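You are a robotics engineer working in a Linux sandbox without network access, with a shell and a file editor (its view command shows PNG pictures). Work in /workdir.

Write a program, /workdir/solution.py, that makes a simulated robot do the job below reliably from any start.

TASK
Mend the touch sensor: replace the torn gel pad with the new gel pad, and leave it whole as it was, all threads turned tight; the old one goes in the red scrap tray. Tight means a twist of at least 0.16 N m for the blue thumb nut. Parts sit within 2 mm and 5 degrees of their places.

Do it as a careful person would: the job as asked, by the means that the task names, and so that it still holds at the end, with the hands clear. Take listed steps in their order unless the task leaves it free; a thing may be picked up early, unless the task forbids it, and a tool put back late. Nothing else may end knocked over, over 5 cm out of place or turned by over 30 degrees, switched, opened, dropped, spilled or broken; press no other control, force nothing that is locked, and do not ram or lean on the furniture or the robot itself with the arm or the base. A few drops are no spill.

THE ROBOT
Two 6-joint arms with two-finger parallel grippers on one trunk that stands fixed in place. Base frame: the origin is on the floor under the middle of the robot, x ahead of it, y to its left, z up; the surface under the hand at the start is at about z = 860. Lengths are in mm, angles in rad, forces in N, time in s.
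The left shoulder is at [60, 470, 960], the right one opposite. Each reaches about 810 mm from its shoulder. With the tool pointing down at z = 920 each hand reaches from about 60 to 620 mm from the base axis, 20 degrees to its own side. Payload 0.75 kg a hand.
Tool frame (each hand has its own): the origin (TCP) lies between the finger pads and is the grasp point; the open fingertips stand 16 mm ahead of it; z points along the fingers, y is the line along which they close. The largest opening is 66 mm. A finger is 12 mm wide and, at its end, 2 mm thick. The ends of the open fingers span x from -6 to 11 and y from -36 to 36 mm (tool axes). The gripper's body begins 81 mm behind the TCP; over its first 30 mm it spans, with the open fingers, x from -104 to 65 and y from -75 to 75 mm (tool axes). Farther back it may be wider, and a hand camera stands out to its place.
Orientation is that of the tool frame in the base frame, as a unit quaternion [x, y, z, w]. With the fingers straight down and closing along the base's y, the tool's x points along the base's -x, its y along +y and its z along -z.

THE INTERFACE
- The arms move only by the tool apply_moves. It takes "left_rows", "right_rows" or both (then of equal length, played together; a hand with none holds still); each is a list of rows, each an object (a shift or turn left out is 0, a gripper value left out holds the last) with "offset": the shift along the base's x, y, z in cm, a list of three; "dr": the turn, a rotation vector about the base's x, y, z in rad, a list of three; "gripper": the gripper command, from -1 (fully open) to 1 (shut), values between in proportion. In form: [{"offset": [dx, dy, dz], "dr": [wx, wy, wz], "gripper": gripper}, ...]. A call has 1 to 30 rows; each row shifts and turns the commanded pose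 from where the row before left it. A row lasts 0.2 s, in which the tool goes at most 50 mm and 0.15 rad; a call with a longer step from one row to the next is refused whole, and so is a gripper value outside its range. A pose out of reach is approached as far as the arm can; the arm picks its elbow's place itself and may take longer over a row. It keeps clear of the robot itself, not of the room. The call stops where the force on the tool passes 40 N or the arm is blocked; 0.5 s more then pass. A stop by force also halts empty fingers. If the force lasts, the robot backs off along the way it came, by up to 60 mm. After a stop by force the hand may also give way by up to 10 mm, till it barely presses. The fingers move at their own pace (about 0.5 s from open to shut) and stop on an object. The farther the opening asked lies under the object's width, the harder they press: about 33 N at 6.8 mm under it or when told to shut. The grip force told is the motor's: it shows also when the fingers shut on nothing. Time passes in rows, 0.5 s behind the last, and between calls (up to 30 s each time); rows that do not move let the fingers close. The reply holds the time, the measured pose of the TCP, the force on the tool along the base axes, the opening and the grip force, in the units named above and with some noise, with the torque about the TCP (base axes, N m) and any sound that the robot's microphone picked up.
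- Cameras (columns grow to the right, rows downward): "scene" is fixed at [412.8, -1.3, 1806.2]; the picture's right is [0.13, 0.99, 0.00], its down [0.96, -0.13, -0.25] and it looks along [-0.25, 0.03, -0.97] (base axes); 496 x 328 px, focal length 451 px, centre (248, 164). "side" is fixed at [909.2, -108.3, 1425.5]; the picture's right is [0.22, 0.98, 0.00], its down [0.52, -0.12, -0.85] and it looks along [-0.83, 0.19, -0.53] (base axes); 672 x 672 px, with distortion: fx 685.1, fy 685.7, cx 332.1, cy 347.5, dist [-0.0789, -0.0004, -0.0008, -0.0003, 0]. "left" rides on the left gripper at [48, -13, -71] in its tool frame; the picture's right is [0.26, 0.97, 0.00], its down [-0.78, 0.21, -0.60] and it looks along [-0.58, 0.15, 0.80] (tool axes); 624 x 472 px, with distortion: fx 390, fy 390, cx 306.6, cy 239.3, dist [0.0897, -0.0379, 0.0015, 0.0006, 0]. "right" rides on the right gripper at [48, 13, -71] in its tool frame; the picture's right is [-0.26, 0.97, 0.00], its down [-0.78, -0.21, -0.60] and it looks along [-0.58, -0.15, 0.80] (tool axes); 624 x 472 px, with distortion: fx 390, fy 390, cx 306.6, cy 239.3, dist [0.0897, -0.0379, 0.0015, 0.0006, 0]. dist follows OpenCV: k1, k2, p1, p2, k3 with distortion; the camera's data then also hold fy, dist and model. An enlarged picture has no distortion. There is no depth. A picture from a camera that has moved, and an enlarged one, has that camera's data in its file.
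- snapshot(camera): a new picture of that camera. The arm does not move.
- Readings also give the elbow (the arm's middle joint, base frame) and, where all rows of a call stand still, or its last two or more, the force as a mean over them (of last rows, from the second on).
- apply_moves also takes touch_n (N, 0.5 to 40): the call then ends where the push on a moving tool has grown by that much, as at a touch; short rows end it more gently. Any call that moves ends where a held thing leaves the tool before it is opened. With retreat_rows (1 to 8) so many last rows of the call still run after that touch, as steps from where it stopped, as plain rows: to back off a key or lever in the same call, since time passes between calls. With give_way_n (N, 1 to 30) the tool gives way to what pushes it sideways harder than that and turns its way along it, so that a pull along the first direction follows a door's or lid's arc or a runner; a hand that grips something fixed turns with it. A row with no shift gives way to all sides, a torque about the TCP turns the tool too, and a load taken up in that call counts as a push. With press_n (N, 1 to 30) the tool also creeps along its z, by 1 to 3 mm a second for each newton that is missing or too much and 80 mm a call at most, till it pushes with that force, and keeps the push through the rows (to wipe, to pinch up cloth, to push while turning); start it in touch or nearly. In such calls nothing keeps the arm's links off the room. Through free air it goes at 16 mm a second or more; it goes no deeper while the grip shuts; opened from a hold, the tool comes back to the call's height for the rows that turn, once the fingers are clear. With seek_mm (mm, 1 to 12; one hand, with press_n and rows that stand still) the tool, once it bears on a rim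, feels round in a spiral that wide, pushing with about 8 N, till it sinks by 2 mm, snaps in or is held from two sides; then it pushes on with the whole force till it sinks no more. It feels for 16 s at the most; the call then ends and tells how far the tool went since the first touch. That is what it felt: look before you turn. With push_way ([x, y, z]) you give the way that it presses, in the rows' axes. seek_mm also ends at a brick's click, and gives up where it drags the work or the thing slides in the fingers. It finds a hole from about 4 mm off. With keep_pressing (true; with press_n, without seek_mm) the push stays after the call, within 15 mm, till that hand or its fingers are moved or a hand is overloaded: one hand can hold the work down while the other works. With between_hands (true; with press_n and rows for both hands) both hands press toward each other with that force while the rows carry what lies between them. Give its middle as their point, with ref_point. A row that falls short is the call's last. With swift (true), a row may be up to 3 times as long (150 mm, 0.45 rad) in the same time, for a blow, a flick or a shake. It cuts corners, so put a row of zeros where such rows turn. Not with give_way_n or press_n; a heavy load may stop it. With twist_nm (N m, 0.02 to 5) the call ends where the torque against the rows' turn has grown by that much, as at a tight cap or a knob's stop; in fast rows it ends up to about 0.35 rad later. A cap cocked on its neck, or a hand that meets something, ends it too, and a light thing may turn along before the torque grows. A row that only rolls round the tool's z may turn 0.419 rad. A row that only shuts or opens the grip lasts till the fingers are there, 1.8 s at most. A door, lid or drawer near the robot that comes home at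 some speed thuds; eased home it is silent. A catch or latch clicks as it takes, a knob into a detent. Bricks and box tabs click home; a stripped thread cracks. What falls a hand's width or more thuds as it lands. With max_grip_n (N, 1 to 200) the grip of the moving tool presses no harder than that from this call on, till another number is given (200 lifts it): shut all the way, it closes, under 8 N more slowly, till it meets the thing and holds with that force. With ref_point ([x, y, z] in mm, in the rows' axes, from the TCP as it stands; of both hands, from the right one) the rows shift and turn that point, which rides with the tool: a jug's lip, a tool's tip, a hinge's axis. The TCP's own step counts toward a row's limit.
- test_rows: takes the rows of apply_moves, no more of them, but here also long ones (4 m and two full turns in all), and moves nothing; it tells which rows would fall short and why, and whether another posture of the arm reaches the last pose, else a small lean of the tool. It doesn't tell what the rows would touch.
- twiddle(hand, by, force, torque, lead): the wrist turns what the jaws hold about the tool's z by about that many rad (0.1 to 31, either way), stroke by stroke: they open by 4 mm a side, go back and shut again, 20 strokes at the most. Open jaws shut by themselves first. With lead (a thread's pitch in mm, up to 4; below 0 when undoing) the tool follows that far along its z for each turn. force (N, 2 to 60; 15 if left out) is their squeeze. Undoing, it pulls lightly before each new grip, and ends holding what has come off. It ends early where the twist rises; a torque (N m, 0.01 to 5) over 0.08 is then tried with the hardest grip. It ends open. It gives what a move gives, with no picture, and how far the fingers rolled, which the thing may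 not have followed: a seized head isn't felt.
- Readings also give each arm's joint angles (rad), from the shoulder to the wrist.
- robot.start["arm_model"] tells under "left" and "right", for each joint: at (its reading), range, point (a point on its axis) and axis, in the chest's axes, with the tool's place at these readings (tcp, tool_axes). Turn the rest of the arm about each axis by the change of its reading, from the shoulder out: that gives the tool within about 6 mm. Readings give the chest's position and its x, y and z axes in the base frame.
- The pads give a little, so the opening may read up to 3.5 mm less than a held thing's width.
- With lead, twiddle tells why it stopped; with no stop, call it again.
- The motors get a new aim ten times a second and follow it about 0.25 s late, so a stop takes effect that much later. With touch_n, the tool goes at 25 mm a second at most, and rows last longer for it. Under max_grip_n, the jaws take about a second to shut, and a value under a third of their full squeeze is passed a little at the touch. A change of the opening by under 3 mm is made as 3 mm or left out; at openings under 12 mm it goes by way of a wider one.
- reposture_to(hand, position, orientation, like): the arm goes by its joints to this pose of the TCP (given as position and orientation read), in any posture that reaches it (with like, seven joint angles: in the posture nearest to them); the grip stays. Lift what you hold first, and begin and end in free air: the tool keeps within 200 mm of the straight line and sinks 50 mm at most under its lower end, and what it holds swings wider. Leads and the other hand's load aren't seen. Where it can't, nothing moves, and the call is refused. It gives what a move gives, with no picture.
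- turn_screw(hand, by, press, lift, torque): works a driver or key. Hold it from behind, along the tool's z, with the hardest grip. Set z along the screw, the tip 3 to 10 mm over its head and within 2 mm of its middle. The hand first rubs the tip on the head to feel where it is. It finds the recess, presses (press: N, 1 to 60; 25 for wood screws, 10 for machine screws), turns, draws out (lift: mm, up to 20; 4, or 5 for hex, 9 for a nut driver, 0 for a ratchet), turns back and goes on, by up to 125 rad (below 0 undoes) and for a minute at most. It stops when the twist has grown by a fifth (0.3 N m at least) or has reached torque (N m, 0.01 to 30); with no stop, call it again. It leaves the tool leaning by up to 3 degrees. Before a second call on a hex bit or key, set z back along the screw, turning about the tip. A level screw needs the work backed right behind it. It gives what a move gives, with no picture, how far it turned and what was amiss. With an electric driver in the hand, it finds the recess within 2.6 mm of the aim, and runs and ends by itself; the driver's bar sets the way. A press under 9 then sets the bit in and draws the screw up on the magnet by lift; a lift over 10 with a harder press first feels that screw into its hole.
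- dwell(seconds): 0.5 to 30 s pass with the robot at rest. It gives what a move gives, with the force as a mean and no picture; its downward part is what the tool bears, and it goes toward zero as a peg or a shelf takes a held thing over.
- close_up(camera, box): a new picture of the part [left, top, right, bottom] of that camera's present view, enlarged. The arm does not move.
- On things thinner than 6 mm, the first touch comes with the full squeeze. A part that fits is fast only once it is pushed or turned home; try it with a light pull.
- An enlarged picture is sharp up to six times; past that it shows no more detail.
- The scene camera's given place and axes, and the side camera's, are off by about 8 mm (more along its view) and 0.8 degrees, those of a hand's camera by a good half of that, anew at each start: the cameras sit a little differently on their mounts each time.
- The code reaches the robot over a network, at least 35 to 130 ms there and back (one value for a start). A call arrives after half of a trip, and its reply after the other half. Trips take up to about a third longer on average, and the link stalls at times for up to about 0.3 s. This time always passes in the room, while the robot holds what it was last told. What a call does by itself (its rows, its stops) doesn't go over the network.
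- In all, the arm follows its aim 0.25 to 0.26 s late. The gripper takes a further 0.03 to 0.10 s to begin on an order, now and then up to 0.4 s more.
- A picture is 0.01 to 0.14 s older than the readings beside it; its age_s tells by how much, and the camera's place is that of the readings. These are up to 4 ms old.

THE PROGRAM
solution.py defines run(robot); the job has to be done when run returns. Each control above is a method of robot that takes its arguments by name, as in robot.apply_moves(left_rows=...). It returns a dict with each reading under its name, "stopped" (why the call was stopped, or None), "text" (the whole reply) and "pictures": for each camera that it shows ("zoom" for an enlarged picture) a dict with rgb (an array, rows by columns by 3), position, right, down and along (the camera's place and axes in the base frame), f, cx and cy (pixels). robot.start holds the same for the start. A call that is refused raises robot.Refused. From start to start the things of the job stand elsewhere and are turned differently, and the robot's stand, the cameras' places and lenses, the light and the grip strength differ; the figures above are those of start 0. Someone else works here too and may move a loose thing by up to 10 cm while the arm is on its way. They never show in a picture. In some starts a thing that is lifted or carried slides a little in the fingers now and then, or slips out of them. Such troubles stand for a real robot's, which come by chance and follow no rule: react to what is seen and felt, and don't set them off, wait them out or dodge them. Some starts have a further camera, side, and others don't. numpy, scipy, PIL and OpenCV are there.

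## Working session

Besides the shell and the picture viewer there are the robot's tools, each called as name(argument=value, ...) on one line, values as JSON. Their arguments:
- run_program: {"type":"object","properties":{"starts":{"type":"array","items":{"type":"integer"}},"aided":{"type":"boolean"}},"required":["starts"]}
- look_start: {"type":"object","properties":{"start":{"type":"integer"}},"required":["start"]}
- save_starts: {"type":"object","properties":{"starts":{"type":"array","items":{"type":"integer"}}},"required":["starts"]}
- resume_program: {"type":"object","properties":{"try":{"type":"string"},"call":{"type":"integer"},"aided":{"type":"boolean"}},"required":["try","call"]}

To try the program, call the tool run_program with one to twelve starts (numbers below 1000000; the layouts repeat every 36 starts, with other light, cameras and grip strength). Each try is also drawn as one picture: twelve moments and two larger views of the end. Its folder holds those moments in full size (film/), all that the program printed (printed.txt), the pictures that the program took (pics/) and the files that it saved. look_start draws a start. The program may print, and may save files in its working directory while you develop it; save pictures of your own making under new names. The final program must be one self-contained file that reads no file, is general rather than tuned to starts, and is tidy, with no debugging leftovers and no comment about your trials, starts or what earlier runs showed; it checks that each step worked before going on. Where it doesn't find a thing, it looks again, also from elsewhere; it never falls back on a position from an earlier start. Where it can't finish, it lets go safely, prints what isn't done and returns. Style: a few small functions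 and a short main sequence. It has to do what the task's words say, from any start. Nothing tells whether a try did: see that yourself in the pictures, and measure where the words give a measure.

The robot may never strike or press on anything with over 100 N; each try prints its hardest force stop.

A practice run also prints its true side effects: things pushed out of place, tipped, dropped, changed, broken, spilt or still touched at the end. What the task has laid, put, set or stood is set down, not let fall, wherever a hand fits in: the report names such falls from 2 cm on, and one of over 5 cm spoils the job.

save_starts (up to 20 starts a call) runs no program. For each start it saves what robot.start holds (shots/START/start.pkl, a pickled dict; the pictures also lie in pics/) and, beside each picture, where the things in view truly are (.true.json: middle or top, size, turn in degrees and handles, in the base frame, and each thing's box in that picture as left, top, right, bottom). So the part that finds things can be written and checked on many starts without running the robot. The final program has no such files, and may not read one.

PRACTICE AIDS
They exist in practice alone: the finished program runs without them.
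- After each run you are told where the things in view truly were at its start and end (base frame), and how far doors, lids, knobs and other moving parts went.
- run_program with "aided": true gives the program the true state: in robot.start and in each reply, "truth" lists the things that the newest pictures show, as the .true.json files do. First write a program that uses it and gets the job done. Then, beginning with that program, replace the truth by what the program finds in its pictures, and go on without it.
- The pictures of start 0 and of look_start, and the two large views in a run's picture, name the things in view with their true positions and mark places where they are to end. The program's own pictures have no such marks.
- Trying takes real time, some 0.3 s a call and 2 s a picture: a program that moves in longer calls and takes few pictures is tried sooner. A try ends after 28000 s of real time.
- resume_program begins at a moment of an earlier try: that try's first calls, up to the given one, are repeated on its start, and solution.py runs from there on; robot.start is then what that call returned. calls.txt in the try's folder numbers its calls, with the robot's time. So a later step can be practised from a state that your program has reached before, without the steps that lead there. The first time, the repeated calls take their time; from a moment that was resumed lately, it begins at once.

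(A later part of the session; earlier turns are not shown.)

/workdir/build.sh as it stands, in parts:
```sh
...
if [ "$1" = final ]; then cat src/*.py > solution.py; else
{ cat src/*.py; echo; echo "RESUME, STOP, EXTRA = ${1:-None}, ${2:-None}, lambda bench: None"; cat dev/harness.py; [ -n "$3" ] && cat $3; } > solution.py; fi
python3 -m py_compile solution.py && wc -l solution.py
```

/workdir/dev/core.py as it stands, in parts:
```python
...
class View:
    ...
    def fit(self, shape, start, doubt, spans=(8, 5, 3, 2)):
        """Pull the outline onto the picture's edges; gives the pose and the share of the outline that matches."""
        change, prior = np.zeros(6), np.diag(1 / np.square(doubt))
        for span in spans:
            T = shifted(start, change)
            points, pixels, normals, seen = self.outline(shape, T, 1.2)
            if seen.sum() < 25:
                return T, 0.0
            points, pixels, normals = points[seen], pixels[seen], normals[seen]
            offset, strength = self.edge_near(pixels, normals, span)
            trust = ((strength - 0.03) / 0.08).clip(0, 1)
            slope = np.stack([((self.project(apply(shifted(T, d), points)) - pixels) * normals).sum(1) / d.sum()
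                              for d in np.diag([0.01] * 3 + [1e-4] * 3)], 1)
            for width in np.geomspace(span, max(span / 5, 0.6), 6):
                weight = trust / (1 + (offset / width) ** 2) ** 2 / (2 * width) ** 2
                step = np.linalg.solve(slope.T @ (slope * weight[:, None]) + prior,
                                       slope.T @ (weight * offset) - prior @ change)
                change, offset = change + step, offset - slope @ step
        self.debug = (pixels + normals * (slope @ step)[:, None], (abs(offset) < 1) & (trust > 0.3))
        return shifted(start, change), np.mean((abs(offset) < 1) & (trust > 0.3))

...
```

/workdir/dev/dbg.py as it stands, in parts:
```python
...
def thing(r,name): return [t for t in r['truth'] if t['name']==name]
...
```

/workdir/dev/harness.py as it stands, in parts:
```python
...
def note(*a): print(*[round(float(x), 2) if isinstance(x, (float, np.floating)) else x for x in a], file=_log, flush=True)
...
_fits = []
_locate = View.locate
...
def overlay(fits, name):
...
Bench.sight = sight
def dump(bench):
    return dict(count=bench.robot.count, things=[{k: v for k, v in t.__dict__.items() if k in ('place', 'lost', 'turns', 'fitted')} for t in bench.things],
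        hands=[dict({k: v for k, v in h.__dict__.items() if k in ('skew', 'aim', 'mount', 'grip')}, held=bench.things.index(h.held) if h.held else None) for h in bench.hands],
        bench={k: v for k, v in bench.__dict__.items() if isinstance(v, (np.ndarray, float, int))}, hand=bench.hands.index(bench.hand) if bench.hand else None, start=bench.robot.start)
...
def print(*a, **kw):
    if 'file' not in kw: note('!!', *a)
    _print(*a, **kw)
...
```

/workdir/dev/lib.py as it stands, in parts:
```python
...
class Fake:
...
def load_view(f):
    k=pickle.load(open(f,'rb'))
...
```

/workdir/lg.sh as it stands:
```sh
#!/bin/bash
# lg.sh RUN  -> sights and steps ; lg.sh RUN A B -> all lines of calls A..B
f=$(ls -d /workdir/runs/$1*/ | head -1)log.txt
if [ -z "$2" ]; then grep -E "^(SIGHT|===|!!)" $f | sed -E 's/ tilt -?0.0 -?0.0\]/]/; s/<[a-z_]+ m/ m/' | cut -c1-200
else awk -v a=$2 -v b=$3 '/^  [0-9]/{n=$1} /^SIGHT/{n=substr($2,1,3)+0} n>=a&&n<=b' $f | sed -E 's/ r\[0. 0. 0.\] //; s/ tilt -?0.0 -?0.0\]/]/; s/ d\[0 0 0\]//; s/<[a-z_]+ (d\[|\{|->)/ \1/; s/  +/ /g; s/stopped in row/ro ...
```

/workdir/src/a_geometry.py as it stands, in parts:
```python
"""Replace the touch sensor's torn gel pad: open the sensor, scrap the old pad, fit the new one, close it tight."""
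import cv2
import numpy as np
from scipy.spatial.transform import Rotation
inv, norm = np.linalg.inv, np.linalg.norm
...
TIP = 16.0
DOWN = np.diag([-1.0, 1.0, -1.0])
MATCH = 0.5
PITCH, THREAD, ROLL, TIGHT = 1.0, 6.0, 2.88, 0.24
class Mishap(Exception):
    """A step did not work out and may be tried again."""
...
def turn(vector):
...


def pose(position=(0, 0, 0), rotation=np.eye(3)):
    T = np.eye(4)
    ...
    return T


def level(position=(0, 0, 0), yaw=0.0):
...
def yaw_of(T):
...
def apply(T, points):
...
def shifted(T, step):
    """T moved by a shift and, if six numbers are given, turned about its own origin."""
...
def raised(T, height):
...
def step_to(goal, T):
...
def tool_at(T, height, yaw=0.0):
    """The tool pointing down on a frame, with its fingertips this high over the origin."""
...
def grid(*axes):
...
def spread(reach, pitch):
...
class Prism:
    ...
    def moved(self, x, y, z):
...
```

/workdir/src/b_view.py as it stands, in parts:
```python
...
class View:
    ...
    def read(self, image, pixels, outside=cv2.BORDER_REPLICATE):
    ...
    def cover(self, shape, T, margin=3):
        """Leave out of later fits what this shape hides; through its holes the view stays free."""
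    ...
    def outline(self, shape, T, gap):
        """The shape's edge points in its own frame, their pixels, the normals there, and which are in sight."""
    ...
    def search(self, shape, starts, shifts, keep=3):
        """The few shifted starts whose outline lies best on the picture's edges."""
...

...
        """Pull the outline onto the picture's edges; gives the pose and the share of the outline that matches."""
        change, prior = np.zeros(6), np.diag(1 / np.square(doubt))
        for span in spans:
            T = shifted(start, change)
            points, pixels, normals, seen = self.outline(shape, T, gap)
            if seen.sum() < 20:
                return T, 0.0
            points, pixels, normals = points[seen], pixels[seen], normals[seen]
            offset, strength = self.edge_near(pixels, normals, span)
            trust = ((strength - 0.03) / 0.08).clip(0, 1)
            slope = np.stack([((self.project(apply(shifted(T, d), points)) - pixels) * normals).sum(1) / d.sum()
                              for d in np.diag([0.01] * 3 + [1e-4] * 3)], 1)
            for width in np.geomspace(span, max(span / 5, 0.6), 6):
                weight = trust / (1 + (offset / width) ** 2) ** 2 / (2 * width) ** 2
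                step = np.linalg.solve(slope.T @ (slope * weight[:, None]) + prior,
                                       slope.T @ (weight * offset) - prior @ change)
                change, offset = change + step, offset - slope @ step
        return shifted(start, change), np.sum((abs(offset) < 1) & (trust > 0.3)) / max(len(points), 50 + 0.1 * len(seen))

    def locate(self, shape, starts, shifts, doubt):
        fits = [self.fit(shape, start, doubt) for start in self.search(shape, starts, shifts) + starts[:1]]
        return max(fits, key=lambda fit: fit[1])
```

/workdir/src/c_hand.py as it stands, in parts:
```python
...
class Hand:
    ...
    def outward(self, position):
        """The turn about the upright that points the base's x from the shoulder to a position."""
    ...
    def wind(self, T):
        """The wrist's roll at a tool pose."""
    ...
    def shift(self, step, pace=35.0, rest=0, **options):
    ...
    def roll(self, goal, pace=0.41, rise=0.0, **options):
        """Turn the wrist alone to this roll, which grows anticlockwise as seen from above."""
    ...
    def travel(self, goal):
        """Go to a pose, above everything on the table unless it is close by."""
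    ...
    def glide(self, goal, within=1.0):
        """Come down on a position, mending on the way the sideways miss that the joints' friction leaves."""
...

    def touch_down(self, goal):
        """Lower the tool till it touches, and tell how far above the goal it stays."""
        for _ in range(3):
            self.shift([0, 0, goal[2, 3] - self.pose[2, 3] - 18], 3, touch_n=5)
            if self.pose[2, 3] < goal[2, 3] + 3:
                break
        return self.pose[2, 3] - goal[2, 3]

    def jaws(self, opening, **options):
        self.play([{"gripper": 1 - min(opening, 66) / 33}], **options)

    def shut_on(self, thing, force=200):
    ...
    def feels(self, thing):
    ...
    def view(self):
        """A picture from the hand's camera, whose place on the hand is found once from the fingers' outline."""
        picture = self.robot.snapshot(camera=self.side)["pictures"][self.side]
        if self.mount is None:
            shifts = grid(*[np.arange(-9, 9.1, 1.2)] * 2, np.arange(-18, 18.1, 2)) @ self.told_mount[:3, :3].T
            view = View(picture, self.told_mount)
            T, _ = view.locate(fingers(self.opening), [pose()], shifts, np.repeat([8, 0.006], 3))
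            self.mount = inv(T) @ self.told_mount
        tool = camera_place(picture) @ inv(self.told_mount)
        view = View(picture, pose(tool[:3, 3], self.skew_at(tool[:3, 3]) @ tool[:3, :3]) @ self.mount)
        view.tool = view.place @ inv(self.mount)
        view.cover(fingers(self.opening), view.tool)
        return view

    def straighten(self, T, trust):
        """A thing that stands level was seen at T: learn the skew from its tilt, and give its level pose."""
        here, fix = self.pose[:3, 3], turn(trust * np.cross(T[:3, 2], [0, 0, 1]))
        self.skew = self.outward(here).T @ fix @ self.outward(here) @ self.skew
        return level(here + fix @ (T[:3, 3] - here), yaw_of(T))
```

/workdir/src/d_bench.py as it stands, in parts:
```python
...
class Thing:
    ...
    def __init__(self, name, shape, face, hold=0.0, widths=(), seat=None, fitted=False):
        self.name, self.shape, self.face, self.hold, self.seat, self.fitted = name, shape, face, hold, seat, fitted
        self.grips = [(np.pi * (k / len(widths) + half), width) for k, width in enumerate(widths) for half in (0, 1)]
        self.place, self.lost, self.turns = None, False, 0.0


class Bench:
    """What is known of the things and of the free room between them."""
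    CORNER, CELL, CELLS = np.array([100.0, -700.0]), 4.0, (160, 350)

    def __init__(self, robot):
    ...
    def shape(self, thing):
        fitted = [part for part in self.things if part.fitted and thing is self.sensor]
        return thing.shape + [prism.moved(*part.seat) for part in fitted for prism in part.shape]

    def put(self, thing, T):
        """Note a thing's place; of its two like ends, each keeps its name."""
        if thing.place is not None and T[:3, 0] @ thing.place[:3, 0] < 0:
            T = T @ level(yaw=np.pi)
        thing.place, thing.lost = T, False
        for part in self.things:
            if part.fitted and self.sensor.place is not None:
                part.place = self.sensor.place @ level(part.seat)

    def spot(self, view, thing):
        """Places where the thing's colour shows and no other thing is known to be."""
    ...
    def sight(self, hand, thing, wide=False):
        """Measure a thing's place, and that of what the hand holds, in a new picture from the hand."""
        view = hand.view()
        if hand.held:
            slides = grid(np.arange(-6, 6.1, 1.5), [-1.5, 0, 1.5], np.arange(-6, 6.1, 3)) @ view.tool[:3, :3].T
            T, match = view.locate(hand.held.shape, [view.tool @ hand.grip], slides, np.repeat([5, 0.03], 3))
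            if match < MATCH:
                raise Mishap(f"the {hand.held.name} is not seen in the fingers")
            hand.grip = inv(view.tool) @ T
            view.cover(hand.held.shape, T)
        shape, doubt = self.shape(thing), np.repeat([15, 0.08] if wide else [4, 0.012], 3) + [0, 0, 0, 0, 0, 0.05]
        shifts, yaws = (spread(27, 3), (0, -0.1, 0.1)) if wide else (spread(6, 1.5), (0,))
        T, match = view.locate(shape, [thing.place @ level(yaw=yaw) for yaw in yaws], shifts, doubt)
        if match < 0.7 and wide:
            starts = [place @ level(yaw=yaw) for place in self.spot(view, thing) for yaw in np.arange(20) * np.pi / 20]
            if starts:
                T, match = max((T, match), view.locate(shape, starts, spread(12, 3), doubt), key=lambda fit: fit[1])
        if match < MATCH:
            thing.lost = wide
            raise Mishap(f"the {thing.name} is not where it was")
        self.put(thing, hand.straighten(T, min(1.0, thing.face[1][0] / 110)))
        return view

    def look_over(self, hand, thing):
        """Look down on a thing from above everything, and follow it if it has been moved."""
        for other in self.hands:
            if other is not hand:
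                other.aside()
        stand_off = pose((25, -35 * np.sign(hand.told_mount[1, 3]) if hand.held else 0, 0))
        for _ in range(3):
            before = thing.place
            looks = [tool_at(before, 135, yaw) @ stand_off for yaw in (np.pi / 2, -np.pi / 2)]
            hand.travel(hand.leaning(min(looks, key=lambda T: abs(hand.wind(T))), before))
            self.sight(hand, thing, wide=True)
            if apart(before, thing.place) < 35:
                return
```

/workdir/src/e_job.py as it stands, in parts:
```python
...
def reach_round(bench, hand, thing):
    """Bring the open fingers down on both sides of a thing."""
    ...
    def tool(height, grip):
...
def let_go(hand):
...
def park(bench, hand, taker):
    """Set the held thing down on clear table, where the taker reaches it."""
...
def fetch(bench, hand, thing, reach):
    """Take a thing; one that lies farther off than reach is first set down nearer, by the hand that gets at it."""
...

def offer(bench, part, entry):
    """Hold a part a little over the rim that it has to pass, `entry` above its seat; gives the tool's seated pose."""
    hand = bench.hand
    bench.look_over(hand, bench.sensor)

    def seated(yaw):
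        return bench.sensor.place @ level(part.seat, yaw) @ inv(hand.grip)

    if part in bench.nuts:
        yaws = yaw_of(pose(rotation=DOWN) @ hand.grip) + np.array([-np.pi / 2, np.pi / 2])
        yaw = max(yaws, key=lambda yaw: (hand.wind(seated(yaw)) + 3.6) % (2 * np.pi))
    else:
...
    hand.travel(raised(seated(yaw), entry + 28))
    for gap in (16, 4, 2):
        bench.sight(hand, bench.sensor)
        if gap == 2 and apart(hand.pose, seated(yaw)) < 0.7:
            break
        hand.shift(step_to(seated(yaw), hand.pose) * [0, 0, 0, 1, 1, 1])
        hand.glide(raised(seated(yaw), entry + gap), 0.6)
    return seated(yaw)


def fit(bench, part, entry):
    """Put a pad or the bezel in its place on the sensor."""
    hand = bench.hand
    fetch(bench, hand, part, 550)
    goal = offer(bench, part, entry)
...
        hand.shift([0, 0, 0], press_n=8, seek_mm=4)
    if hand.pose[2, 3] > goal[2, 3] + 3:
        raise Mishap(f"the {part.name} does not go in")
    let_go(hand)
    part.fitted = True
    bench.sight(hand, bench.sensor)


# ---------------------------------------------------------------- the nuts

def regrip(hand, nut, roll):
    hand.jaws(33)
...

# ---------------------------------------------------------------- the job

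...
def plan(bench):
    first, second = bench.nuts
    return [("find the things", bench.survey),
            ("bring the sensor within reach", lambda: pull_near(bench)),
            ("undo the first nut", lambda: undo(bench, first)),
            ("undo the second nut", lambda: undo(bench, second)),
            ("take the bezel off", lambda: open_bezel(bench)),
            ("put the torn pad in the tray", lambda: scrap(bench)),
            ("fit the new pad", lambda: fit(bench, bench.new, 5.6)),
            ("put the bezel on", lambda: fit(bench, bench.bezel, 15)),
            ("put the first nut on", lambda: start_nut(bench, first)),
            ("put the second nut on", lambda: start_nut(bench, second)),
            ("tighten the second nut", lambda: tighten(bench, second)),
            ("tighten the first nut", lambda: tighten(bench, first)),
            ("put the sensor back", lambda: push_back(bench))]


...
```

```bash
cd /workdir/runs/016_start0; python3 ../../tile.py 3 620 273_sensor.jpg 279_sensor.jpg 285_sensor.jpg 286_side_offer.jpg 410_sensor.jpg 420_sensor.jpg; cd ../..; ./lg.sh 016 421 452 | grep -v truth | cut -c1-170; ./lg.sh 016 496 520 | grep -v truth | cut -c1-170
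```

```text
 422 t553 l touch_down<start_nut d[ 0. 0. -24.]{'touch_n': 5} -> p[307. 20.1 82.6] z[4. 0.5] q0.67 f[ 0.8 -2.8 2.2] tz-0.01 w19.8 g32.8 row 8 the force on the tool change
 423 t558 l roll<stroke d[ 0. 0. -0.6] r[ 18.6 6. -202.5] {'press_n': 3} -> p[309.4 17.5 82.2] z[6.4 3.3] q-2.84 f[ 4. -9.4 9.3] tz0.02 w20.0 g33.1 
 424 t558 l jaws<shut_on<comes_off{'max_grip_n': 2} -> p[309. 18.1 81.5] z[6.5 3.4] q-2.85 f[ 1.1 -2.5 2.5] tz-0.04 w20.8 g4.2 
 425 t562 l comes_off<start_nut d[ 0. 0. 22.] -> p[307.4 22.3 94. ] z[5.7 5. ] q-2.86 f[-1.1 3.1 -1.1] tz-0.02 w0.0 g19.5 row 8 the held thing left the tool; the commande
 426 t563 l jaws<comes_off<start_nut{'max_grip_n': 200} -> p[307.4 22.3 94.1] z[5.7 5. ] q-2.86 f[-1.3 2.5 -0.8] tz0.00 w35.0 g0.1 
 427 t563 l glide<comes_off d[ 1.4 -3.4 -5.9] -> p[308.5 19.7 91.6] z[5.7 5. ] q-2.86 f[-2.9 6.8 -1.6] tz-0.01 w35.0 g0.1 
 428 t564 l glide<comes_off d[ 0.6 -1.5 -4.7] -> p[309.3 18.2 89.3] z[5.9 4.8] q-2.86 f[-0.8 0.6 1.4] tz0.03 w35.0 g0.1 
 429 t565 l glide<comes_off d[ 0.1 -0.5 -4. ] -> p[309.9 16.8 86.7] z[6. 4.5] q-2.86 f[ 0.8 -1.4 2.2] tz-0.04 w35.0 g0.1 
 430 t566 l glide<comes_off d[-0.3 0.5 -4. ] -> p[309.4 18.1 80.4] z[5.9 4.6] q-2.86 f[ 0.4 -2.2 0.8] tz0.05 w35.0 g0.1 
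 431 t566 l comes_off<start_nut d[0. 0. 2.] -> p[309.4 18.2 80.2] z[5.8 4.7] q-2.86 f[-1.3 3.7 -0.8] tz-0.03 w35.0 g0.0 
 432 t568 l jaws<regrip -> p[309.3 18.4 80.1] z[5.9 4.8] q-2.86 f[ 0.3 -1.4 0.7] tz0.01 w32.0 g0.0 
 433 t571 l roll<regrip d[0. 0. 3.5] r[-32.8 -28.5 325.9] -> p[309.6 17.2 72.8] z[4.6 5.5] q2.87 f[ 3.8 -7.6 0.5] tz0.03 w32.0 g0.3 
 434 t572 l jaws<shut_on<regrip{'max_grip_n': 200} -> p[308.2 16.3 72.9] z[4.8 5.4] q2.88 f[ 3.4 -7.7 1.2] tz0.00 w20.5 g32.6 
 435 t577 l roll<stroke d[ 0. 0. -0.9] r[ 32.9 28.6 -326.8] {'twist_nm': 0.1} -> p[308.5 17.1 72.9] z[5.8 5.6] q-2.86 f[ 4.4 -7.1 2.2] tz0.05 w19.8 g33.2 
 436 t578 l jaws<regrip -> p[308.5 17.2 73. ] z[5.9 5.5] q-2.87 f[ 2.6 -5.1 0.4] tz0.00 w32.8 g0.1 
 437 t582 l roll<regrip d[0. 0. 8.4] r[-32.8 -28.6 326.5] -> p[310.4 17.4 79.3] z[4.5 5.6] q2.86 f[ 4.1 -8.3 1.3] tz0.00 w32.8 g0.1 
 438 t583 l jaws<shut_on<regrip{'max_grip_n': 200} -> p[308.5 16.5 79.4] z[4.7 5.3] q2.87 f[ 4.9 -10.9 -0.2] tz0.00 w20.5 g33.2 
 439 t588 l roll<stroke d[ 0. 0. -0.9] r[ 32.8 28.6 -326.3] {'twist_nm': 0.1} -> p[306.1 18.3 80.1] z[5.4 5.7] q-2.86 f[ 2. -5. 2.5] tz0.06 w20.0 g32.7 
 440 t589 l jaws<regrip -> p[307.1 18.2 81.7] z[5.3 5.6] q-2.87 f[-2.3 3.3 -2.1] tz0.00 w33.0 g0.1 
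 441 t593 l roll<regrip d[0. 0. 0.7] r[-32.8 -28.6 326.5] -> p[309.9 17.7 77.8] z[4.6 5.5] q2.87 f[ 5.2 -8.1 1.4] tz0.00 w33.0 g0.0 
 442 t594 l jaws<shut_on<regrip{'max_grip_n': 200} -> p[307.6 16.2 77.9] z[4.6 5.2] q2.87 f[ 4.3 -8.5 1.2] tz0.00 w20.8 g32.9 
 443 t600 l roll<stroke d[ 0. 0. -0.9] r[ 32.8 28.6 -326.5] {'twist_nm': 0.1} -> p[309.2 15.4 78.7] z[5.8 5.3] q-2.87 f[ 3.6 -7.1 -0.1] tz0.05 w20.0 g33.5 
 444 t601 l jaws<regrip -> p[309.1 15.5 78.7] z[5.7 5.2] q-2.87 f[ 3.8 -6.8 1. ] tz0.04 w33.0 g0.0 
 445 t605 l roll<regrip d[0. 0. 2.4] r[-32.8 -28.6 326.4] -> p[309.5 17.2 79.4] z[4.5 5.5] q2.86 f[ 3.7 -9.5 1. ] tz0.02 w33.0 g0.1 
 446 t606 l jaws<shut_on<regrip{'max_grip_n': 200} -> p[308.5 16.4 79.4] z[4.6 5.4] q2.86 f[ 4.5 -9. 0. ] tz-0.05 w21.2 g32.7 
 447 t613 l roll<stroke d[ 0. 0. -0.9] r[ 32.8 28.5 -326.2] {'twist_nm': 0.1} -> p[304.9 18.4 80.9] z[5.3 6.2] q-2.86 f[-1.5 0.5 0.9] tz0.02 w20.0 g32.8 
 448 t614 l jaws<regrip -> p[305.9 17.6 81. ] z[5.4 5.8] q-2.86 f[ 0.6 -0.3 -0.6] tz0.04 w33.0 g0.1 
 449 t617 l roll<regrip d[ 0. 0. -0.2] r[-32.8 -28.5 326.2] -> p[309.7 17.5 77.4] z[4.4 5.7] q2.86 f[ 4.6 -9.8 1.3] tz0.01 w33.0 g0.0 
 450 t618 l jaws<shut_on<regrip{'max_grip_n': 200} -> p[307.2 15.7 77.4] z[4.6 5.3] q2.87 f[ 4.7 -10.3 0.8] tz0.05 w20.8 g32.6 
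 451 t624 l roll<stroke d[ 0. 0. -0.9] r[ 32.8 28.6 -326.6] {'twist_nm': 0.1} -> p[308.6 14.9 78.3] z[5.7 5.4] q-2.86 f[ 4.8 -9.8 1.8] tz0.02 w20.0 g33.1 
 452 t625 l jaws<start_nut -> p[308.2 15.6 77.7] z[5.5 5.5] q-2.87 f[ 1.5 -3.1 -0.8] tz-0.04 w35.0 g0.0 
=== STEP 9 put the second nut on (call 452)
 496 t670 l glide<comes_off d[ 0. 1.1 -4.9] -> p[339. 96.7 85.6] z[ 7.1 -0.4] q-2.88 f[ 1.8 -3. 0.9] tz0.01 w34.5 g0.1 
 497 t671 l glide<comes_off d[ 0.2 1. -4. ] -> p[338.4 97.6 82.3] z[ 7.1 -0.4] q-2.88 f[ 2.1 -3.2 1.3] tz0.01 w34.5 g0.1 
 498 t672 l glide<comes_off d[ 0.6 0.3 -2.1] -> p[339. 97.9 81.1] z[ 7. -0.5] q-2.88 f[ 2. -2.7 2.8] tz0.03 w34.5 g0.1 
 499 t673 l comes_off<start_nut d[0. 0. 2.] -> p[340. 98.4 81.2] z[ 7. -0.5] q-2.88 f[ 1. -1.1 0.3] tz0.04 w34.5 g0.0 
 500 t673 l jaws<regrip -> p[340. 98.4 81.1] z[ 7. -0.5] q-2.88 f[ 1.1 -1.7 0.7] tz0.00 w34.5 g0.1 
 501 t677 l roll<regrip d[0. 0. 2.8] r[-40. 0.6 327.3] -> p[342.2 100.5 77.8] z[6.1 0.2] q2.86 f[ 3.2 -5.1 -0.2] tz0.00 w34.5 g0.1 
 502 t678 l jaws<shut_on<regrip{'max_grip_n': 200} -> p[339. 98.7 77.8] z[5.7 0.1] q2.86 f[ 1.9 -4.4 0.4] tz-0.06 w20.8 g33.3 
 503 t683 l roll<stroke d[ 0. 0. -0.9] r[ 39.9 -0.6 -326.7] {'twist_nm': 0.1} -> p[338.9 99.7 77.6] z[6.7 0.4] q-2.85 f[ 1.7 -3.8 2.3] tz0.03 w19.8 g33.8 
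 504 t684 l jaws<regrip -> p[338.5 99.5 77.6] z[6.6 0.3] q-2.87 f[ 2.2 -4.2 0.5] tz-0.04 w32.8 g0.0 
 505 t687 l roll<regrip d[0. 0. 4.8] r[-40. 0.6 326.9] -> p[341.4 100.2 80.5] z[5.8 0. ] q2.86 f[ 3.7 -6.2 0.7] tz0.05 w32.8 g0.1 
 506 t688 l jaws<shut_on<regrip{'max_grip_n': 200} -> p[339.4 99. 80.7] z[ 5.9 -0.1] q2.86 f[ 2.9 -3.2 -0.6] tz-0.01 w20.8 g32.7 
 507 t693 l roll<stroke d[ 0. 0. -0.9] r[ 39.9 -0.6 -326.7] {'twist_nm': 0.1} -> p[343.6 100.3 80.7] z[7. 0.3] q-2.85 f[ 5. -5.4 -0.6] tz0.03 w19.8 g32.8 
 508 t694 l jaws<regrip -> p[342.4 99.5 80.6] z[6.9 0.2] q-2.86 f[ 2.3 -4.6 -0.4] tz0.00 w32.8 g0.0 
 509 t698 l roll<regrip d[0. 0. 1.7] r[-39.9 0.6 326.5] -> p[340.7 99.9 81. ] z[5.8 0. ] q2.86 f[ 1.9 -2.3 -1.3] tz-0.01 w32.8 g0.2 
 510 t699 l jaws<shut_on<regrip{'max_grip_n': 200} -> p[342.1 101.1 81.2] z[5.8 0. ] q2.86 f[ 4.9 -4.8 -0.1] tz0.02 w21.0 g33.6 
 511 t704 l roll<stroke d[ 0. 0. -0.9] r[ 39.9 -0.6 -326.6] {'twist_nm': 0.1} -> p[342.6 102.4 81.1] z[6.7 0.6] q-2.85 f[1.9 0.4 0.3] tz0.03 w19.8 g33.5 
 512 t704 l jaws<regrip -> p[341. 100.5 81.2] z[6.6 0.5] q-2.86 f[ 0.3 -1.8 -0.4] tz0.00 w32.8 g0.0 
 513 t708 l roll<regrip d[0. 0. 0.5] r[-39.9 0.6 326.4] -> p[342. 100.7 79.3] z[5.8 0.2] q2.85 f[ 3.8 -6.2 1.2] tz0.03 w32.8 g0.1 
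 514 t709 l jaws<shut_on<regrip{'max_grip_n': 200} -> p[342.4 101.1 79.6] z[6.1 0.1] q2.86 f[ 4.7 -4.7 0.5] tz-0.04 w20.5 g33.2 
 515 t714 l roll<stroke d[ 0. 0. -0.9] r[ 39.9 -0.6 -326.4] {'twist_nm': 0.1} -> p[347. 100.8 80.2] z[7.4 0.2] q-2.85 f[ 8. -7.8 0.6] tz-0.01 w19.8 g32.8 
 516 t715 l jaws<regrip -> p[343. 99.6 80. ] z[6.9 0.2] q-2.86 f[ 3.8 -4.9 -0.8] tz0.02 w32.8 g0.0 
 517 t718 l roll<regrip d[0. 0. 0.7] r[-39.9 0.6 326.6] -> p[342.2 99.7 77.7] z[5.9 0.1] q2.86 f[ 2.7 -3.7 -0.1] tz0.01 w32.8 g0.0 
 518 t719 l jaws<shut_on<regrip{'max_grip_n': 200} -> p[344.5 101.4 77.8] z[6. 0.2] q2.87 f[ 4.9 -5. 0.7] tz0.00 w21.0 g33.2 
 519 t724 l roll<stroke d[ 0. 0. -0.9] r[ 39.9 -0.6 -326.8] {'twist_nm': 0.1} -> p[348.5 101.9 78.4] z[7.4 0.1] q-2.85 f[ 8.3 -7.4 0.1] tz0.02 w19.8 g33.5 
 520 t726 l jaws<start_nut -> p[342.1 98.9 78. ] z[7. 0.3] q-2.86 f[ 4.1 -3.4 -1.2] tz-0.02 w34.8 g0.2 
=== STEP 10 tighten the second nut (call 520)
```

View /workdir/t.png

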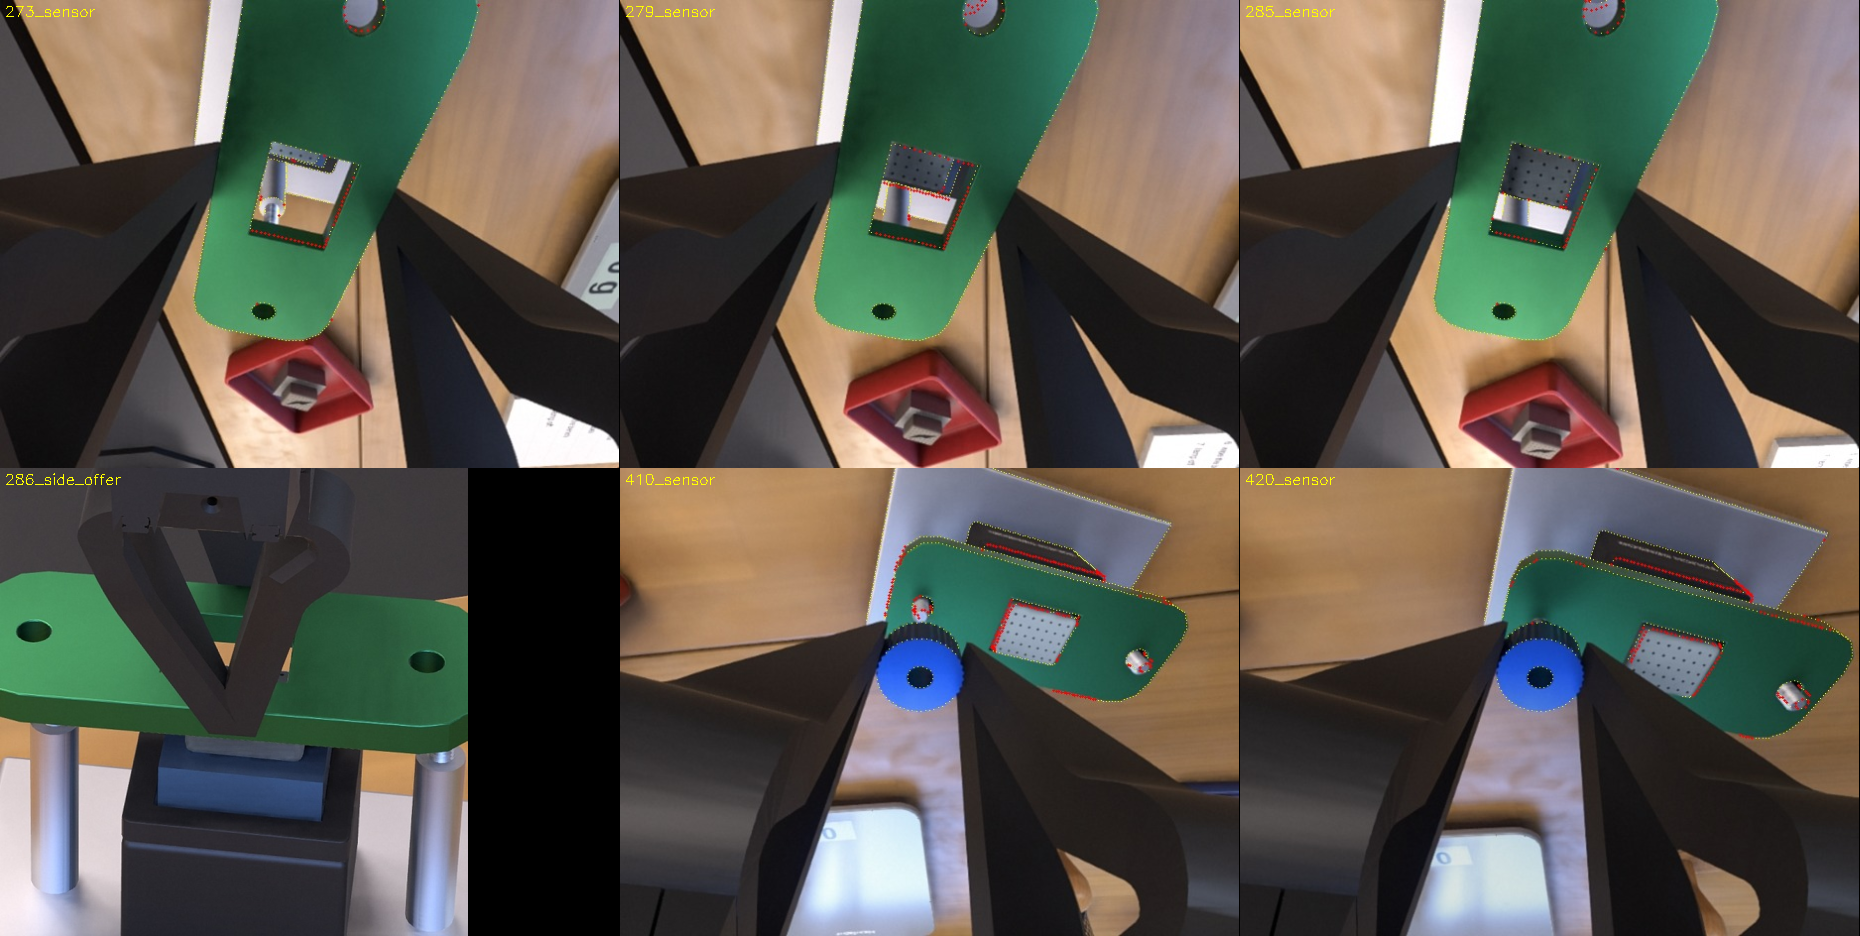

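```bash
cd /workdir; grep -E "^  425 " runs/016_start0/log.txt | cut -c150-; cat > dev/s2.py <<'EOF'
exec(open('/workdir/dev/lib.py').read())
b=Bench(Fake(0))
def prep(f):
    v=load_view(f); k=v.k
    for t,x in zip(b.things,k['fitted']): t.fitted=x
    if k['held']:
        h=[t for t in b.things if t.name==k['held']][0]; v.cover(h.shape,k['fits'][0]['T'])
    return v
for n in (249,273,279,285,301,309,320,336,344,349,365,370,376,388,410,416,420,474,479):
    v=prep(glob.glob(f'/workdir/runs/01[56]_start0/{n}_sensor.pkl')[-1]); o=f'{n} {v.tool[2,3]-876:5.1f}'
    S=level([323.9,58.1,858.1],np.radians(65.5))
    for d in ([4,4,4,.012,.012,.06],[1,1,.4,.002,.002,.01],[1,1,.15,.001,.001,.01]):
        T,m=v.fit(b.shape(b.sensor),S,np.array(d)); top=apply(T,[0,0,81])
        o+=f' | {top-[0,0,941]} {np.degrees(T[:2,2])} {m:.2f}'
    print(o)
EOF
python3 dev/s2.py
```

```text
topped in row 8 (left hand): the held thing left the tool; the commanded pose is now the measured one
249  85.7 | [323.9  58.1  -1.9] [-0.1  0.2] 0.90 | [323.9  58.   -1.9] [-0.1  0.1] 0.91 | [324.   58.   -1.9] [-0.  0.] 0.90
273 111.9 | [324.2  57.5  -3.5] [ 0.1 -0.1] 0.97 | [324.4  58.2  -2.3] [-0. -0.] 0.94 | [324.6  58.4  -2. ] [-0. -0.] 0.93
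279  94.8 | [323.6  55.8  -3.2] [-0.4 -0.7] 0.80 | [324.6  57.7  -2.3] [-0.1 -0. ] 0.93 | [324.8  57.8  -2. ] [-0. -0.] 0.87
285  81.7 | [323.5  56.5  -3.1] [-0.4  0.1] 0.72 | [324.4  56.8  -2. ] [-0. -0.] 0.66 | [324.5  56.8  -1.9] [-0. -0.] 0.66
301 113.5 | [324.7  56.9  -3.3] [0. 0.] 0.93 | [325.   57.4  -2.2] [-0. -0.] 0.92 | [325.1  57.6  -2. ] [-0. -0.] 0.92
309  93.6 | [323.9  56.   -2.7] [-0.5 -0.8] 0.83 | [324.7  57.5  -2.4] [-0.1 -0. ] 0.96 | [324.9  57.7  -2. ] [-0. -0.] 0.92
320  81.8 | [323.7  56.5  -2.8] [-0.4 -0. ] 0.71 | [324.3  56.7  -2.1] [-0. -0.] 0.67 | [324.4  56.8  -1.9] [-0. -0.] 0.66
336 113.5 | [324.7  57.6  -2.5] [-0.1  0. ] 0.93 | [324.9  57.7  -2.2] [-0.  0.] 0.94 | [325.   57.8  -2. ] [-0.  0.] 0.93
344  93.4 | [323.7  56.   -2.4] [-0.5 -0.9] 0.81 | [324.5  57.6  -2.3] [-0.1 -0. ] 0.92 | [324.6  57.8  -2. ] [-0. -0.] 0.92
349  83.0 | [323.5  55.8  -2.8] [0.1 0.4] 0.74 | [324.   56.9  -2.2] [-0.1  0. ] 0.86 | [324.2  57.   -1.9] [-0.  0.] 0.83
365 112.2 | [324.5  57.4  -2.7] [0. 0.] 0.92 | [324.6  57.7  -2.1] [-0. -0.] 0.92 | [324.7  57.7  -1.9] [-0. -0.] 0.91
370  95.0 | [324.4  57.2  -3. ] [-0. -0.] 0.93 | [324.5  57.5  -2.3] [-0.1  0. ] 0.91 | [324.7  57.7  -2. ] [-0. -0.] 0.91
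376  80.6 | [324.4  58.   -2.1] [-0.4  0.5] 0.82 | [324.9  57.6  -2.1] [-0.  0.] 0.73 | [325.   57.6  -2. ] [-0.  0.] 0.72
388  95.3 | [323.6  58.7  -1.7] [-0.7  0. ] 0.84 | [323.8  58.6  -2. ] [-0.4  0.1] 0.85 | [323.9  58.6  -1.9] [-0.1  0. ] 0.59
410 114.8 | [325.2  58.4  -0.9] [0.  1.1] 0.76 | [325.5  58.3  -2.1] [-0.1  0.1] 0.68 | [325.6  58.4  -2. ] [-0.1  0. ] 0.71
416  98.2 | [325.5  59.5  -0.6] [0.1 0.3] 0.78 | [325.5  59.2  -1.2] [0. 0.] 0.76 | [325.6  59.2  -1.8] [0. 0.] 0.70
420  91.3 | [325.5  59.6   0. ] [-0. -0.] 0.76 | [325.8  59.6  -1.1] [ 0.1 -0. ] 0.67 | [325.8  59.5  -1.8] [ 0.1 -0. ] 0.65
474 114.4 | [321.3  58.6   0. ] [-0.1  0. ] 0.83 | [321.5  58.2  -1.1] [-0.1 -0. ] 0.69 | [321.8  58.3  -1.7] [-0.  0.] 0.63
479  98.4 | [321.1  58.7  -0.1] [ 0.  -0.1] 0.82 | [321.7  58.9  -1.5] [-0.  0.] 0.63 | [321.8  59.   -1.8] [-0.  0.] 0.67
```

```bash
cd /workdir; cat > dev/s3.py <<'EOF'
exec(open('/workdir/dev/s2.py').read().split('for n in')[0])
rng=np.random.default_rng(0)
cfgs=[([4,4,4,.012,.012,.06],(12,8,5,3,2)),([4,4,4,.012,.012,.06],(5,3,2)),([1.5,1.5,.7,.003,.003,.02],(5,3,2)),([1.5,1.5,.4,.002,.002,.02],(5,3,2))]
for ns in ((273,301,336,365),(279,309,344,370),(285,320,349,376),(232,),(237,),(243,),(410,),(416,),(420,),(474,),(479,)):
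    res=[[] for c in cfgs]
    for n in ns:
        v=prep(glob.glob(f'/workdir/runs/01[56]_start0/{n}_sensor.pkl')[-1]); sh=b.shape(b.sensor)
        for k in range(3 if len(ns)>1 else 6):
            S=level([324.3,57.8,858.1],np.radians(65.5)); e=rng.normal(size=6)*[1.5,1.5,.8,.007,.007,.005]
            S=shifted(raised(S,81),e)@level([0,0,-81]); starts=v.search(sh,[S],spread(6,1.5))+[S]
            for r,(d,sp) in zip(res,cfgs):
                T,m=max([v.fit(sh,s,np.array(d),sp) for s in starts],key=lambda f:f[1]); r.append([*apply(T,[0,0,81])-[0,0,941],m*10])
    print(ns[0],*[f'| {np.mean(r,0)} sd{np.std(r,0)[:2]}' for r in res])
EOF
time python3 dev/s3.py
```

```text
273 | [324.5  57.4  -2.9   9.4] sd[0.2 0.3] | [324.5  57.4  -2.9   9.4] sd[0.2 0.3] | [324.6  57.8  -2.2   9.2] sd[0.3 0.5] | [324.7  57.9  -2.    9.1] sd[0.4 0.5]
279 | [323.8  56.2  -2.7   8.3] sd[0.3 0.6] | [324.3  57.1  -2.9   9.4] sd[0.2 0.4] | [324.5  57.6  -2.3   9. ] sd[0.4 0.5] | [324.7  57.7  -2.    8.5] sd[0.4 0.5]
285 | [323.6  56.6  -2.6   7.4] sd[0.3 0.9] | [323.6  56.5  -2.7   7.5] sd[0.2 0.7] | [324.1  56.9  -2.2   7.4] sd[0.6 0.6] | [324.1  56.9  -2.1   7.3] sd[0.6 0.6]
232 | [324.3  57.4  -1.3   9.8] sd[0. 0.] | [324.3  57.4  -1.3   9.8] sd[0. 0.] | [324.9  57.4  -1.9   7.8] sd[0.4 0.4] | [324.9  57.4  -2.2   7.4] sd[0.5 0.5]
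237 | [324.   57.8  -1.5   9.5] sd[0. 0.] | [324.   57.8  -1.5   9.5] sd[0.  0.1] | [323.8  57.7  -1.7   9.1] sd[0.1 0.2] | [323.7  57.6  -2.2   8.3] sd[0.2 0.2]
243 | [324.1  58.   -1.6   9.2] sd[0. 0.] | [324.1  58.   -1.6   9.2] sd[0. 0.] | [324.   58.   -1.7   9. ] sd[0.1 0.3] | [324.   58.   -1.7   8.9] sd[0.1 0.4]
410 | [325.1  58.4  -0.8   7.7] sd[0.1 0.2] | [325.1  58.5  -0.8   7.7] sd[0.1 0.2] | [325.2  58.1  -1.5   7.3] sd[0.3 0.2] | [325.3  58.1  -1.6   7.1] sd[0.4 0.2]
416 | [325.5  59.5  -0.6   7.8] sd[0. 0.] | [325.5  59.5  -0.6   7.8] sd[0. 0.] | [325.5  59.4  -1.    7.5] sd[0.1 0.2] | [325.8  59.3  -2.    6.7] sd[0.2 0.1]
420 | [325.4  59.5  -0.    7.6] sd[0.1 0.3] | [325.5  59.6   0.    7.6] sd[0. 0.] | [325.6  59.5  -0.5   7.1] sd[0.1 0.3] | [325.9  59.6  -1.4   6.6] sd[0.2 0.2]
474 | [321.3  58.6   0.    8.4] sd[0. 0.] | [321.3  58.6   0.    8.4] sd[0. 0.] | [321.3  58.4  -0.3   8.4] sd[0.  0.2] | [321.4  58.2  -0.8   7.7] sd[0.1 0.2]
479 | [321.1  58.7  -0.2   8.2] sd[0. 0.] | [321.1  58.6  -0.2   8. ] sd[0. 0.] | [321.1  58.5  -0.7   7.1] sd[0.2 0.3] | [321.4  58.6  -1.5   6.6] sd[0.4 0.2]
real	0m28.766s
user	0m27.668s
sys	0m0.062s
```

```bash
cd /workdir; python3 - <<'EOF'
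p='src/b_view.py'; s=open(p).read()
s=s.replace("def fit(self, shape, start, doubt, spans=(12, 8, 5, 3, 2), gap=1.2):","def fit(self, shape, start, doubt, spans):")
s=s.replace("self.outline(shape, T, gap)\n            if seen","self.outline(shape, T, 1.2)\n            if seen")
s=s.replace('''    def locate(self, shape, starts, shifts, doubt):
        fits = [self.fit(shape, start, doubt) for''','''    def locate(self, shape, starts, shifts, doubt, spans=(5, 3, 2)):
        fits = [self.fit(shape, start, doubt, spans) for''')
open(p,'w').write(s)

p='src/c_hand.py'; s=open(p).read()
s=s.replace("shifts, np.repeat([8, 0.006], 3))","shifts, np.repeat([8, 0.006], 3), (8, 5, 3, 2))")
old=s[s.index('    def straighten('):]
s=s.replace(old,'''    def straighten(self, view, T, trust):
        """A thing that stands level was seen at T: learn the skew from its tilt, and give its level pose."""
        here, fix = view.tool[:3, 3], turn(trust * np.cross(T[:3, 2], [0, 0, 1]))
        self.skew = self.outward(here).T @ fix @ self.outward(here) @ self.skew
        swing = pose(here - fix @ here, fix)
        view.place = swing @ view.place
        return level((swing @ T)[:3, 3], yaw_of(T))
''')
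old=s[s.index('    def touch_down('):s.index('    def jaws(')]
s=s.replace(old,'''    def touch_down(self, goal):
        """Lower the tool till it touches, and tell how far above the goal it stays."""
        gap = self.pose[2, 3] - goal[2, 3]
        for _ in range(4):
            self.shift([0, 0, -gap - 18], 3, touch_n=5)
            before, gap = gap, self.pose[2, 3] - goal[2, 3]
            if gap < 2 or gap > before - 0.5:
                break
        return gap

''')
open(p,'w').write(s)

p='src/d_bench.py'; s=open(p).read()
s=s.replace('''        self.place, self.lost, self.turns = None, False, 0.0
''','''        self.place, self.lost, self.turns = None, False, 0.0

    @property
    def rest(self):
        """Where it lies on the sensor; a nut stands higher by the turns that it is undone."""
        return np.add(self.seat, [0, 0, PITCH * np.clip(self.turns, 0, THREAD)])
''')
s=s.replace("prism.moved(*part.seat)","prism.moved(*part.rest)").replace("level(part.seat)","level(part.rest)")
old=s[s.index('        shape, doubt = self.shape(thing)'):s.index('    def look_over(')]
s=s.replace(old,'''        shape, loosely = self.shape(thing), (np.repeat([15, 0.08], 3), (12, 8, 5, 3, 2))
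        if wide:
            T, match = view.locate(shape, [thing.place @ level(yaw=yaw) for yaw in (0, -0.1, 0.1)], spread(27, 3), *loosely)
            starts = [T @ level(yaw=np.pi * k / 20) for T in self.spot(view, thing) for k in range(20)] if match < 0.7 else []
            if starts:
                T, match = max((T, match), view.locate(shape, starts, spread(12, 3), *loosely), key=lambda fit: fit[1])
        else:
            T, match = view.locate(shape, [thing.place], spread(7.5, 1.5), [4, 4, 4, 0.012, 0.012, 0.06])
        if match < MATCH:
            thing.lost = wide
            raise Mishap(f"the {thing.name} is not where it was")
        self.put(thing, hand.straighten(view, T, min(1.0, thing.face[1][0] / 110)))
        return view

    def check_seat(self, view, part):
        T, match = view.locate(part.shape, [part.place], grid([-1, 1], [-1, 1], np.arange(0, 16, 1.5)), np.repeat([3, 0.05], 3))
        if match < MATCH or norm(step_to(T, part.place)[:3]) > 2.5:
            part.fitted, part.place = part in self.nuts, level(T[:3, 3], yaw_of(T))
            raise Mishap(f"the {part.name} does not sit in its place")

''')
open(p,'w').write(s)

p='src/e_job.py'; s=open(p).read()
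old=s[s.index('def offer('):s.index('# ---------------------------------------------------------------- the job')]
s=s.replace(old,'''def offer(bench, part, entry):
    """Bring a held part over the rim that it has to pass, `entry` above its rest; gives the tool's pose at that rest."""
    hand = bench.hand
    bench.look_over(hand, bench.sensor)

    def seated(yaw):
        return bench.sensor.place @ level(part.rest, yaw) @ inv(hand.grip)

    if part in bench.nuts:
        yaws = yaw_of(pose(rotation=DOWN) @ hand.grip) + np.array([-np.pi / 2, np.pi / 2])
        yaw = max(yaws, key=lambda yaw: (hand.wind(seated(yaw)) + 3.6) % (2 * np.pi))
    else:
        yaw = min((0, np.pi), key=lambda yaw: abs(hand.wind(seated(yaw))) + yaw / 2)
    hand.travel(raised(seated(yaw), entry + 28))
    for gap in (15, 2.5):
        bench.sight(hand, bench.sensor)
        hand.shift(step_to(seated(yaw), hand.pose) * [0, 0, 0, 1, 1, 1])
        hand.glide(raised(seated(yaw), entry + gap), 0.6)
    return seated(yaw)


def fit(bench, part, entry):
    """Put a pad or the bezel in its place on the sensor."""
    hand = bench.hand
    if not part.fitted:
        fetch(bench, hand, part, 550)
        goal = offer(bench, part, entry)
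        if hand.touch_down(goal) > 3:
            hand.shift([0, 0, 0], press_n=8, seek_mm=4)
            if hand.touch_down(goal) > 3:
                raise Mishap(f"the {part.name} does not go in")
        let_go(hand)
        part.fitted = True
    else:
        bench.look_over(hand, bench.sensor)
    bench.check_seat(bench.sight(hand, bench.sensor), part)


# ---------------------------------------------------------------- the nuts

def regrip(bench, nut, roll):
    hand = bench.hand
    hand.jaws(33)
    hand.roll(roll, rise=0.7 * (bench.sensor.place[2, 3] + nut.rest[2] + nut.hold + TIP - hand.pose[2, 3]))
    hand.shut_on(nut)


def stroke(hand, nut, roll, pace=0.41, rise=0.0, **options):
    """Turn the gripped nut with the wrist, and tell whether its twist ended that."""
    before = hand.wound
    stopped = hand.roll(roll, pace, rise, **options)
    nut.turns += (hand.wound - before) / (2 * np.pi)
    return stopped


def comes_off(hand, nut):
    """Lift with the weakest grip: a free nut comes along, a threaded one lets the fingers slide off."""
    hand.shut_on(nut, 2)
    with suppress(Mishap):
        hand.shift([0, 0, 25], 3)
    nut.fitted = not hand.feels(nut)
    hand.held = None if nut.fitted else nut
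    hand.jaws(35 if nut.fitted else 0, max_grip_n=200)
    return not nut.fitted


def undo(bench, nut):
    hand = bench.hand
    if nut.fitted:
        reach_round(bench, hand, nut)
        nut.turns = min(nut.turns, THREAD)
        while nut.turns < THREAD + 0.3:
            regrip(bench, nut, -ROLL)
            stroke(hand, nut, ROLL)
        hand.grip = inv(tool_at(pose(), nut.hold))
        if not comes_off(hand, nut):
            raise Mishap("the nut is still on its thread")
    if hand.held:
        park(bench, hand, hand)


def start_nut(bench, nut):
    """Set a nut on its stud and catch the thread."""
    hand = bench.hand
    fetch(bench, hand, nut, 550)
    nut.turns = THREAD
    hand.touch_down(offer(bench, nut, 1))
    stroke(hand, nut, -ROLL, 0.2, -5)
    if comes_off(hand, nut):
        raise Mishap("the nut has not caught the thread")


def run_down(bench, nut, short):
    """Screw a nut down till it bears, or till it is so many turns short of that."""
    reach_round(bench, bench.hand, nut)
    while nut.turns > short:
        regrip(bench, nut, ROLL)
        if stroke(bench.hand, nut, -ROLL, twist_nm=0.08):
            break
    bench.hand.jaws(35)


def tighten(bench, nut):
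    hand = bench.hand
    nut.turns = max(nut.turns, 0)
    run_down(bench, nut, -2)
    regrip(bench, nut, 0.6)
    tight = stroke(hand, nut, -1.0, 0.04, twist_nm=TIGHT)
    hand.jaws(35)
    if not tight:
        raise Mishap("the nut does not tighten")


''')
s=s.replace('''            ("tighten the second nut"''','''            ("run the first nut down", lambda: run_down(bench, first, 1.5)),
            ("tighten the second nut"''')
open(p,'w').write(s)
p='src/a_geometry.py'; s=open(p).read()
s=s.replace('import cv2\n','from contextlib import suppress\n\nimport cv2\n',1); open(p,'w').write(s)
p='dev/harness.py'; s=open(p).read()
s=s.replace("def locate(self, shape, starts, shifts, doubt):\n    T, m = _locate(self, shape, starts, shifts, doubt)","def locate(self, shape, starts, shifts, doubt, *a):\n    T, m = _locate(self, shape, starts, shifts, doubt, *a)")
s=s.replace("def dump(bench):",'''_check = Bench.check_seat
def check_seat(self, view, part):
    before = part.place; del _fits[:]
    try: return _check(self, view, part)
    finally:
        overlay(_fits, f"{self.robot.count:03d}_seat_{part.name.replace(' ', '_')}"); d = inv(before) @ _fits[-1]['T']
        note(f"SIGHT {self.robot.count:03d}_seat {part.name} m", _fits[-1]['match'], 'off', d[:3, 3], 'tilt', np.degrees(d[:2, 2]))
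Bench.check_seat = check_seat
def dump(bench):''')
open(p,'w').write(s)
EOF
cat > dev/x_loosen.py <<'EOF'
def EXTRA(bench):
    hand = bench.hand
    for nut in bench.nuts:
        reach_round(bench, hand, nut); regrip(bench, nut, 0.0)
        for k in range(14): hand.roll(hand.wound + 0.06, 0.07)
        hand.jaws(35)
EOF
./build.sh '("015_start0",7)' None dev/x_loosen.py
```

```text
1056 solution.py
```

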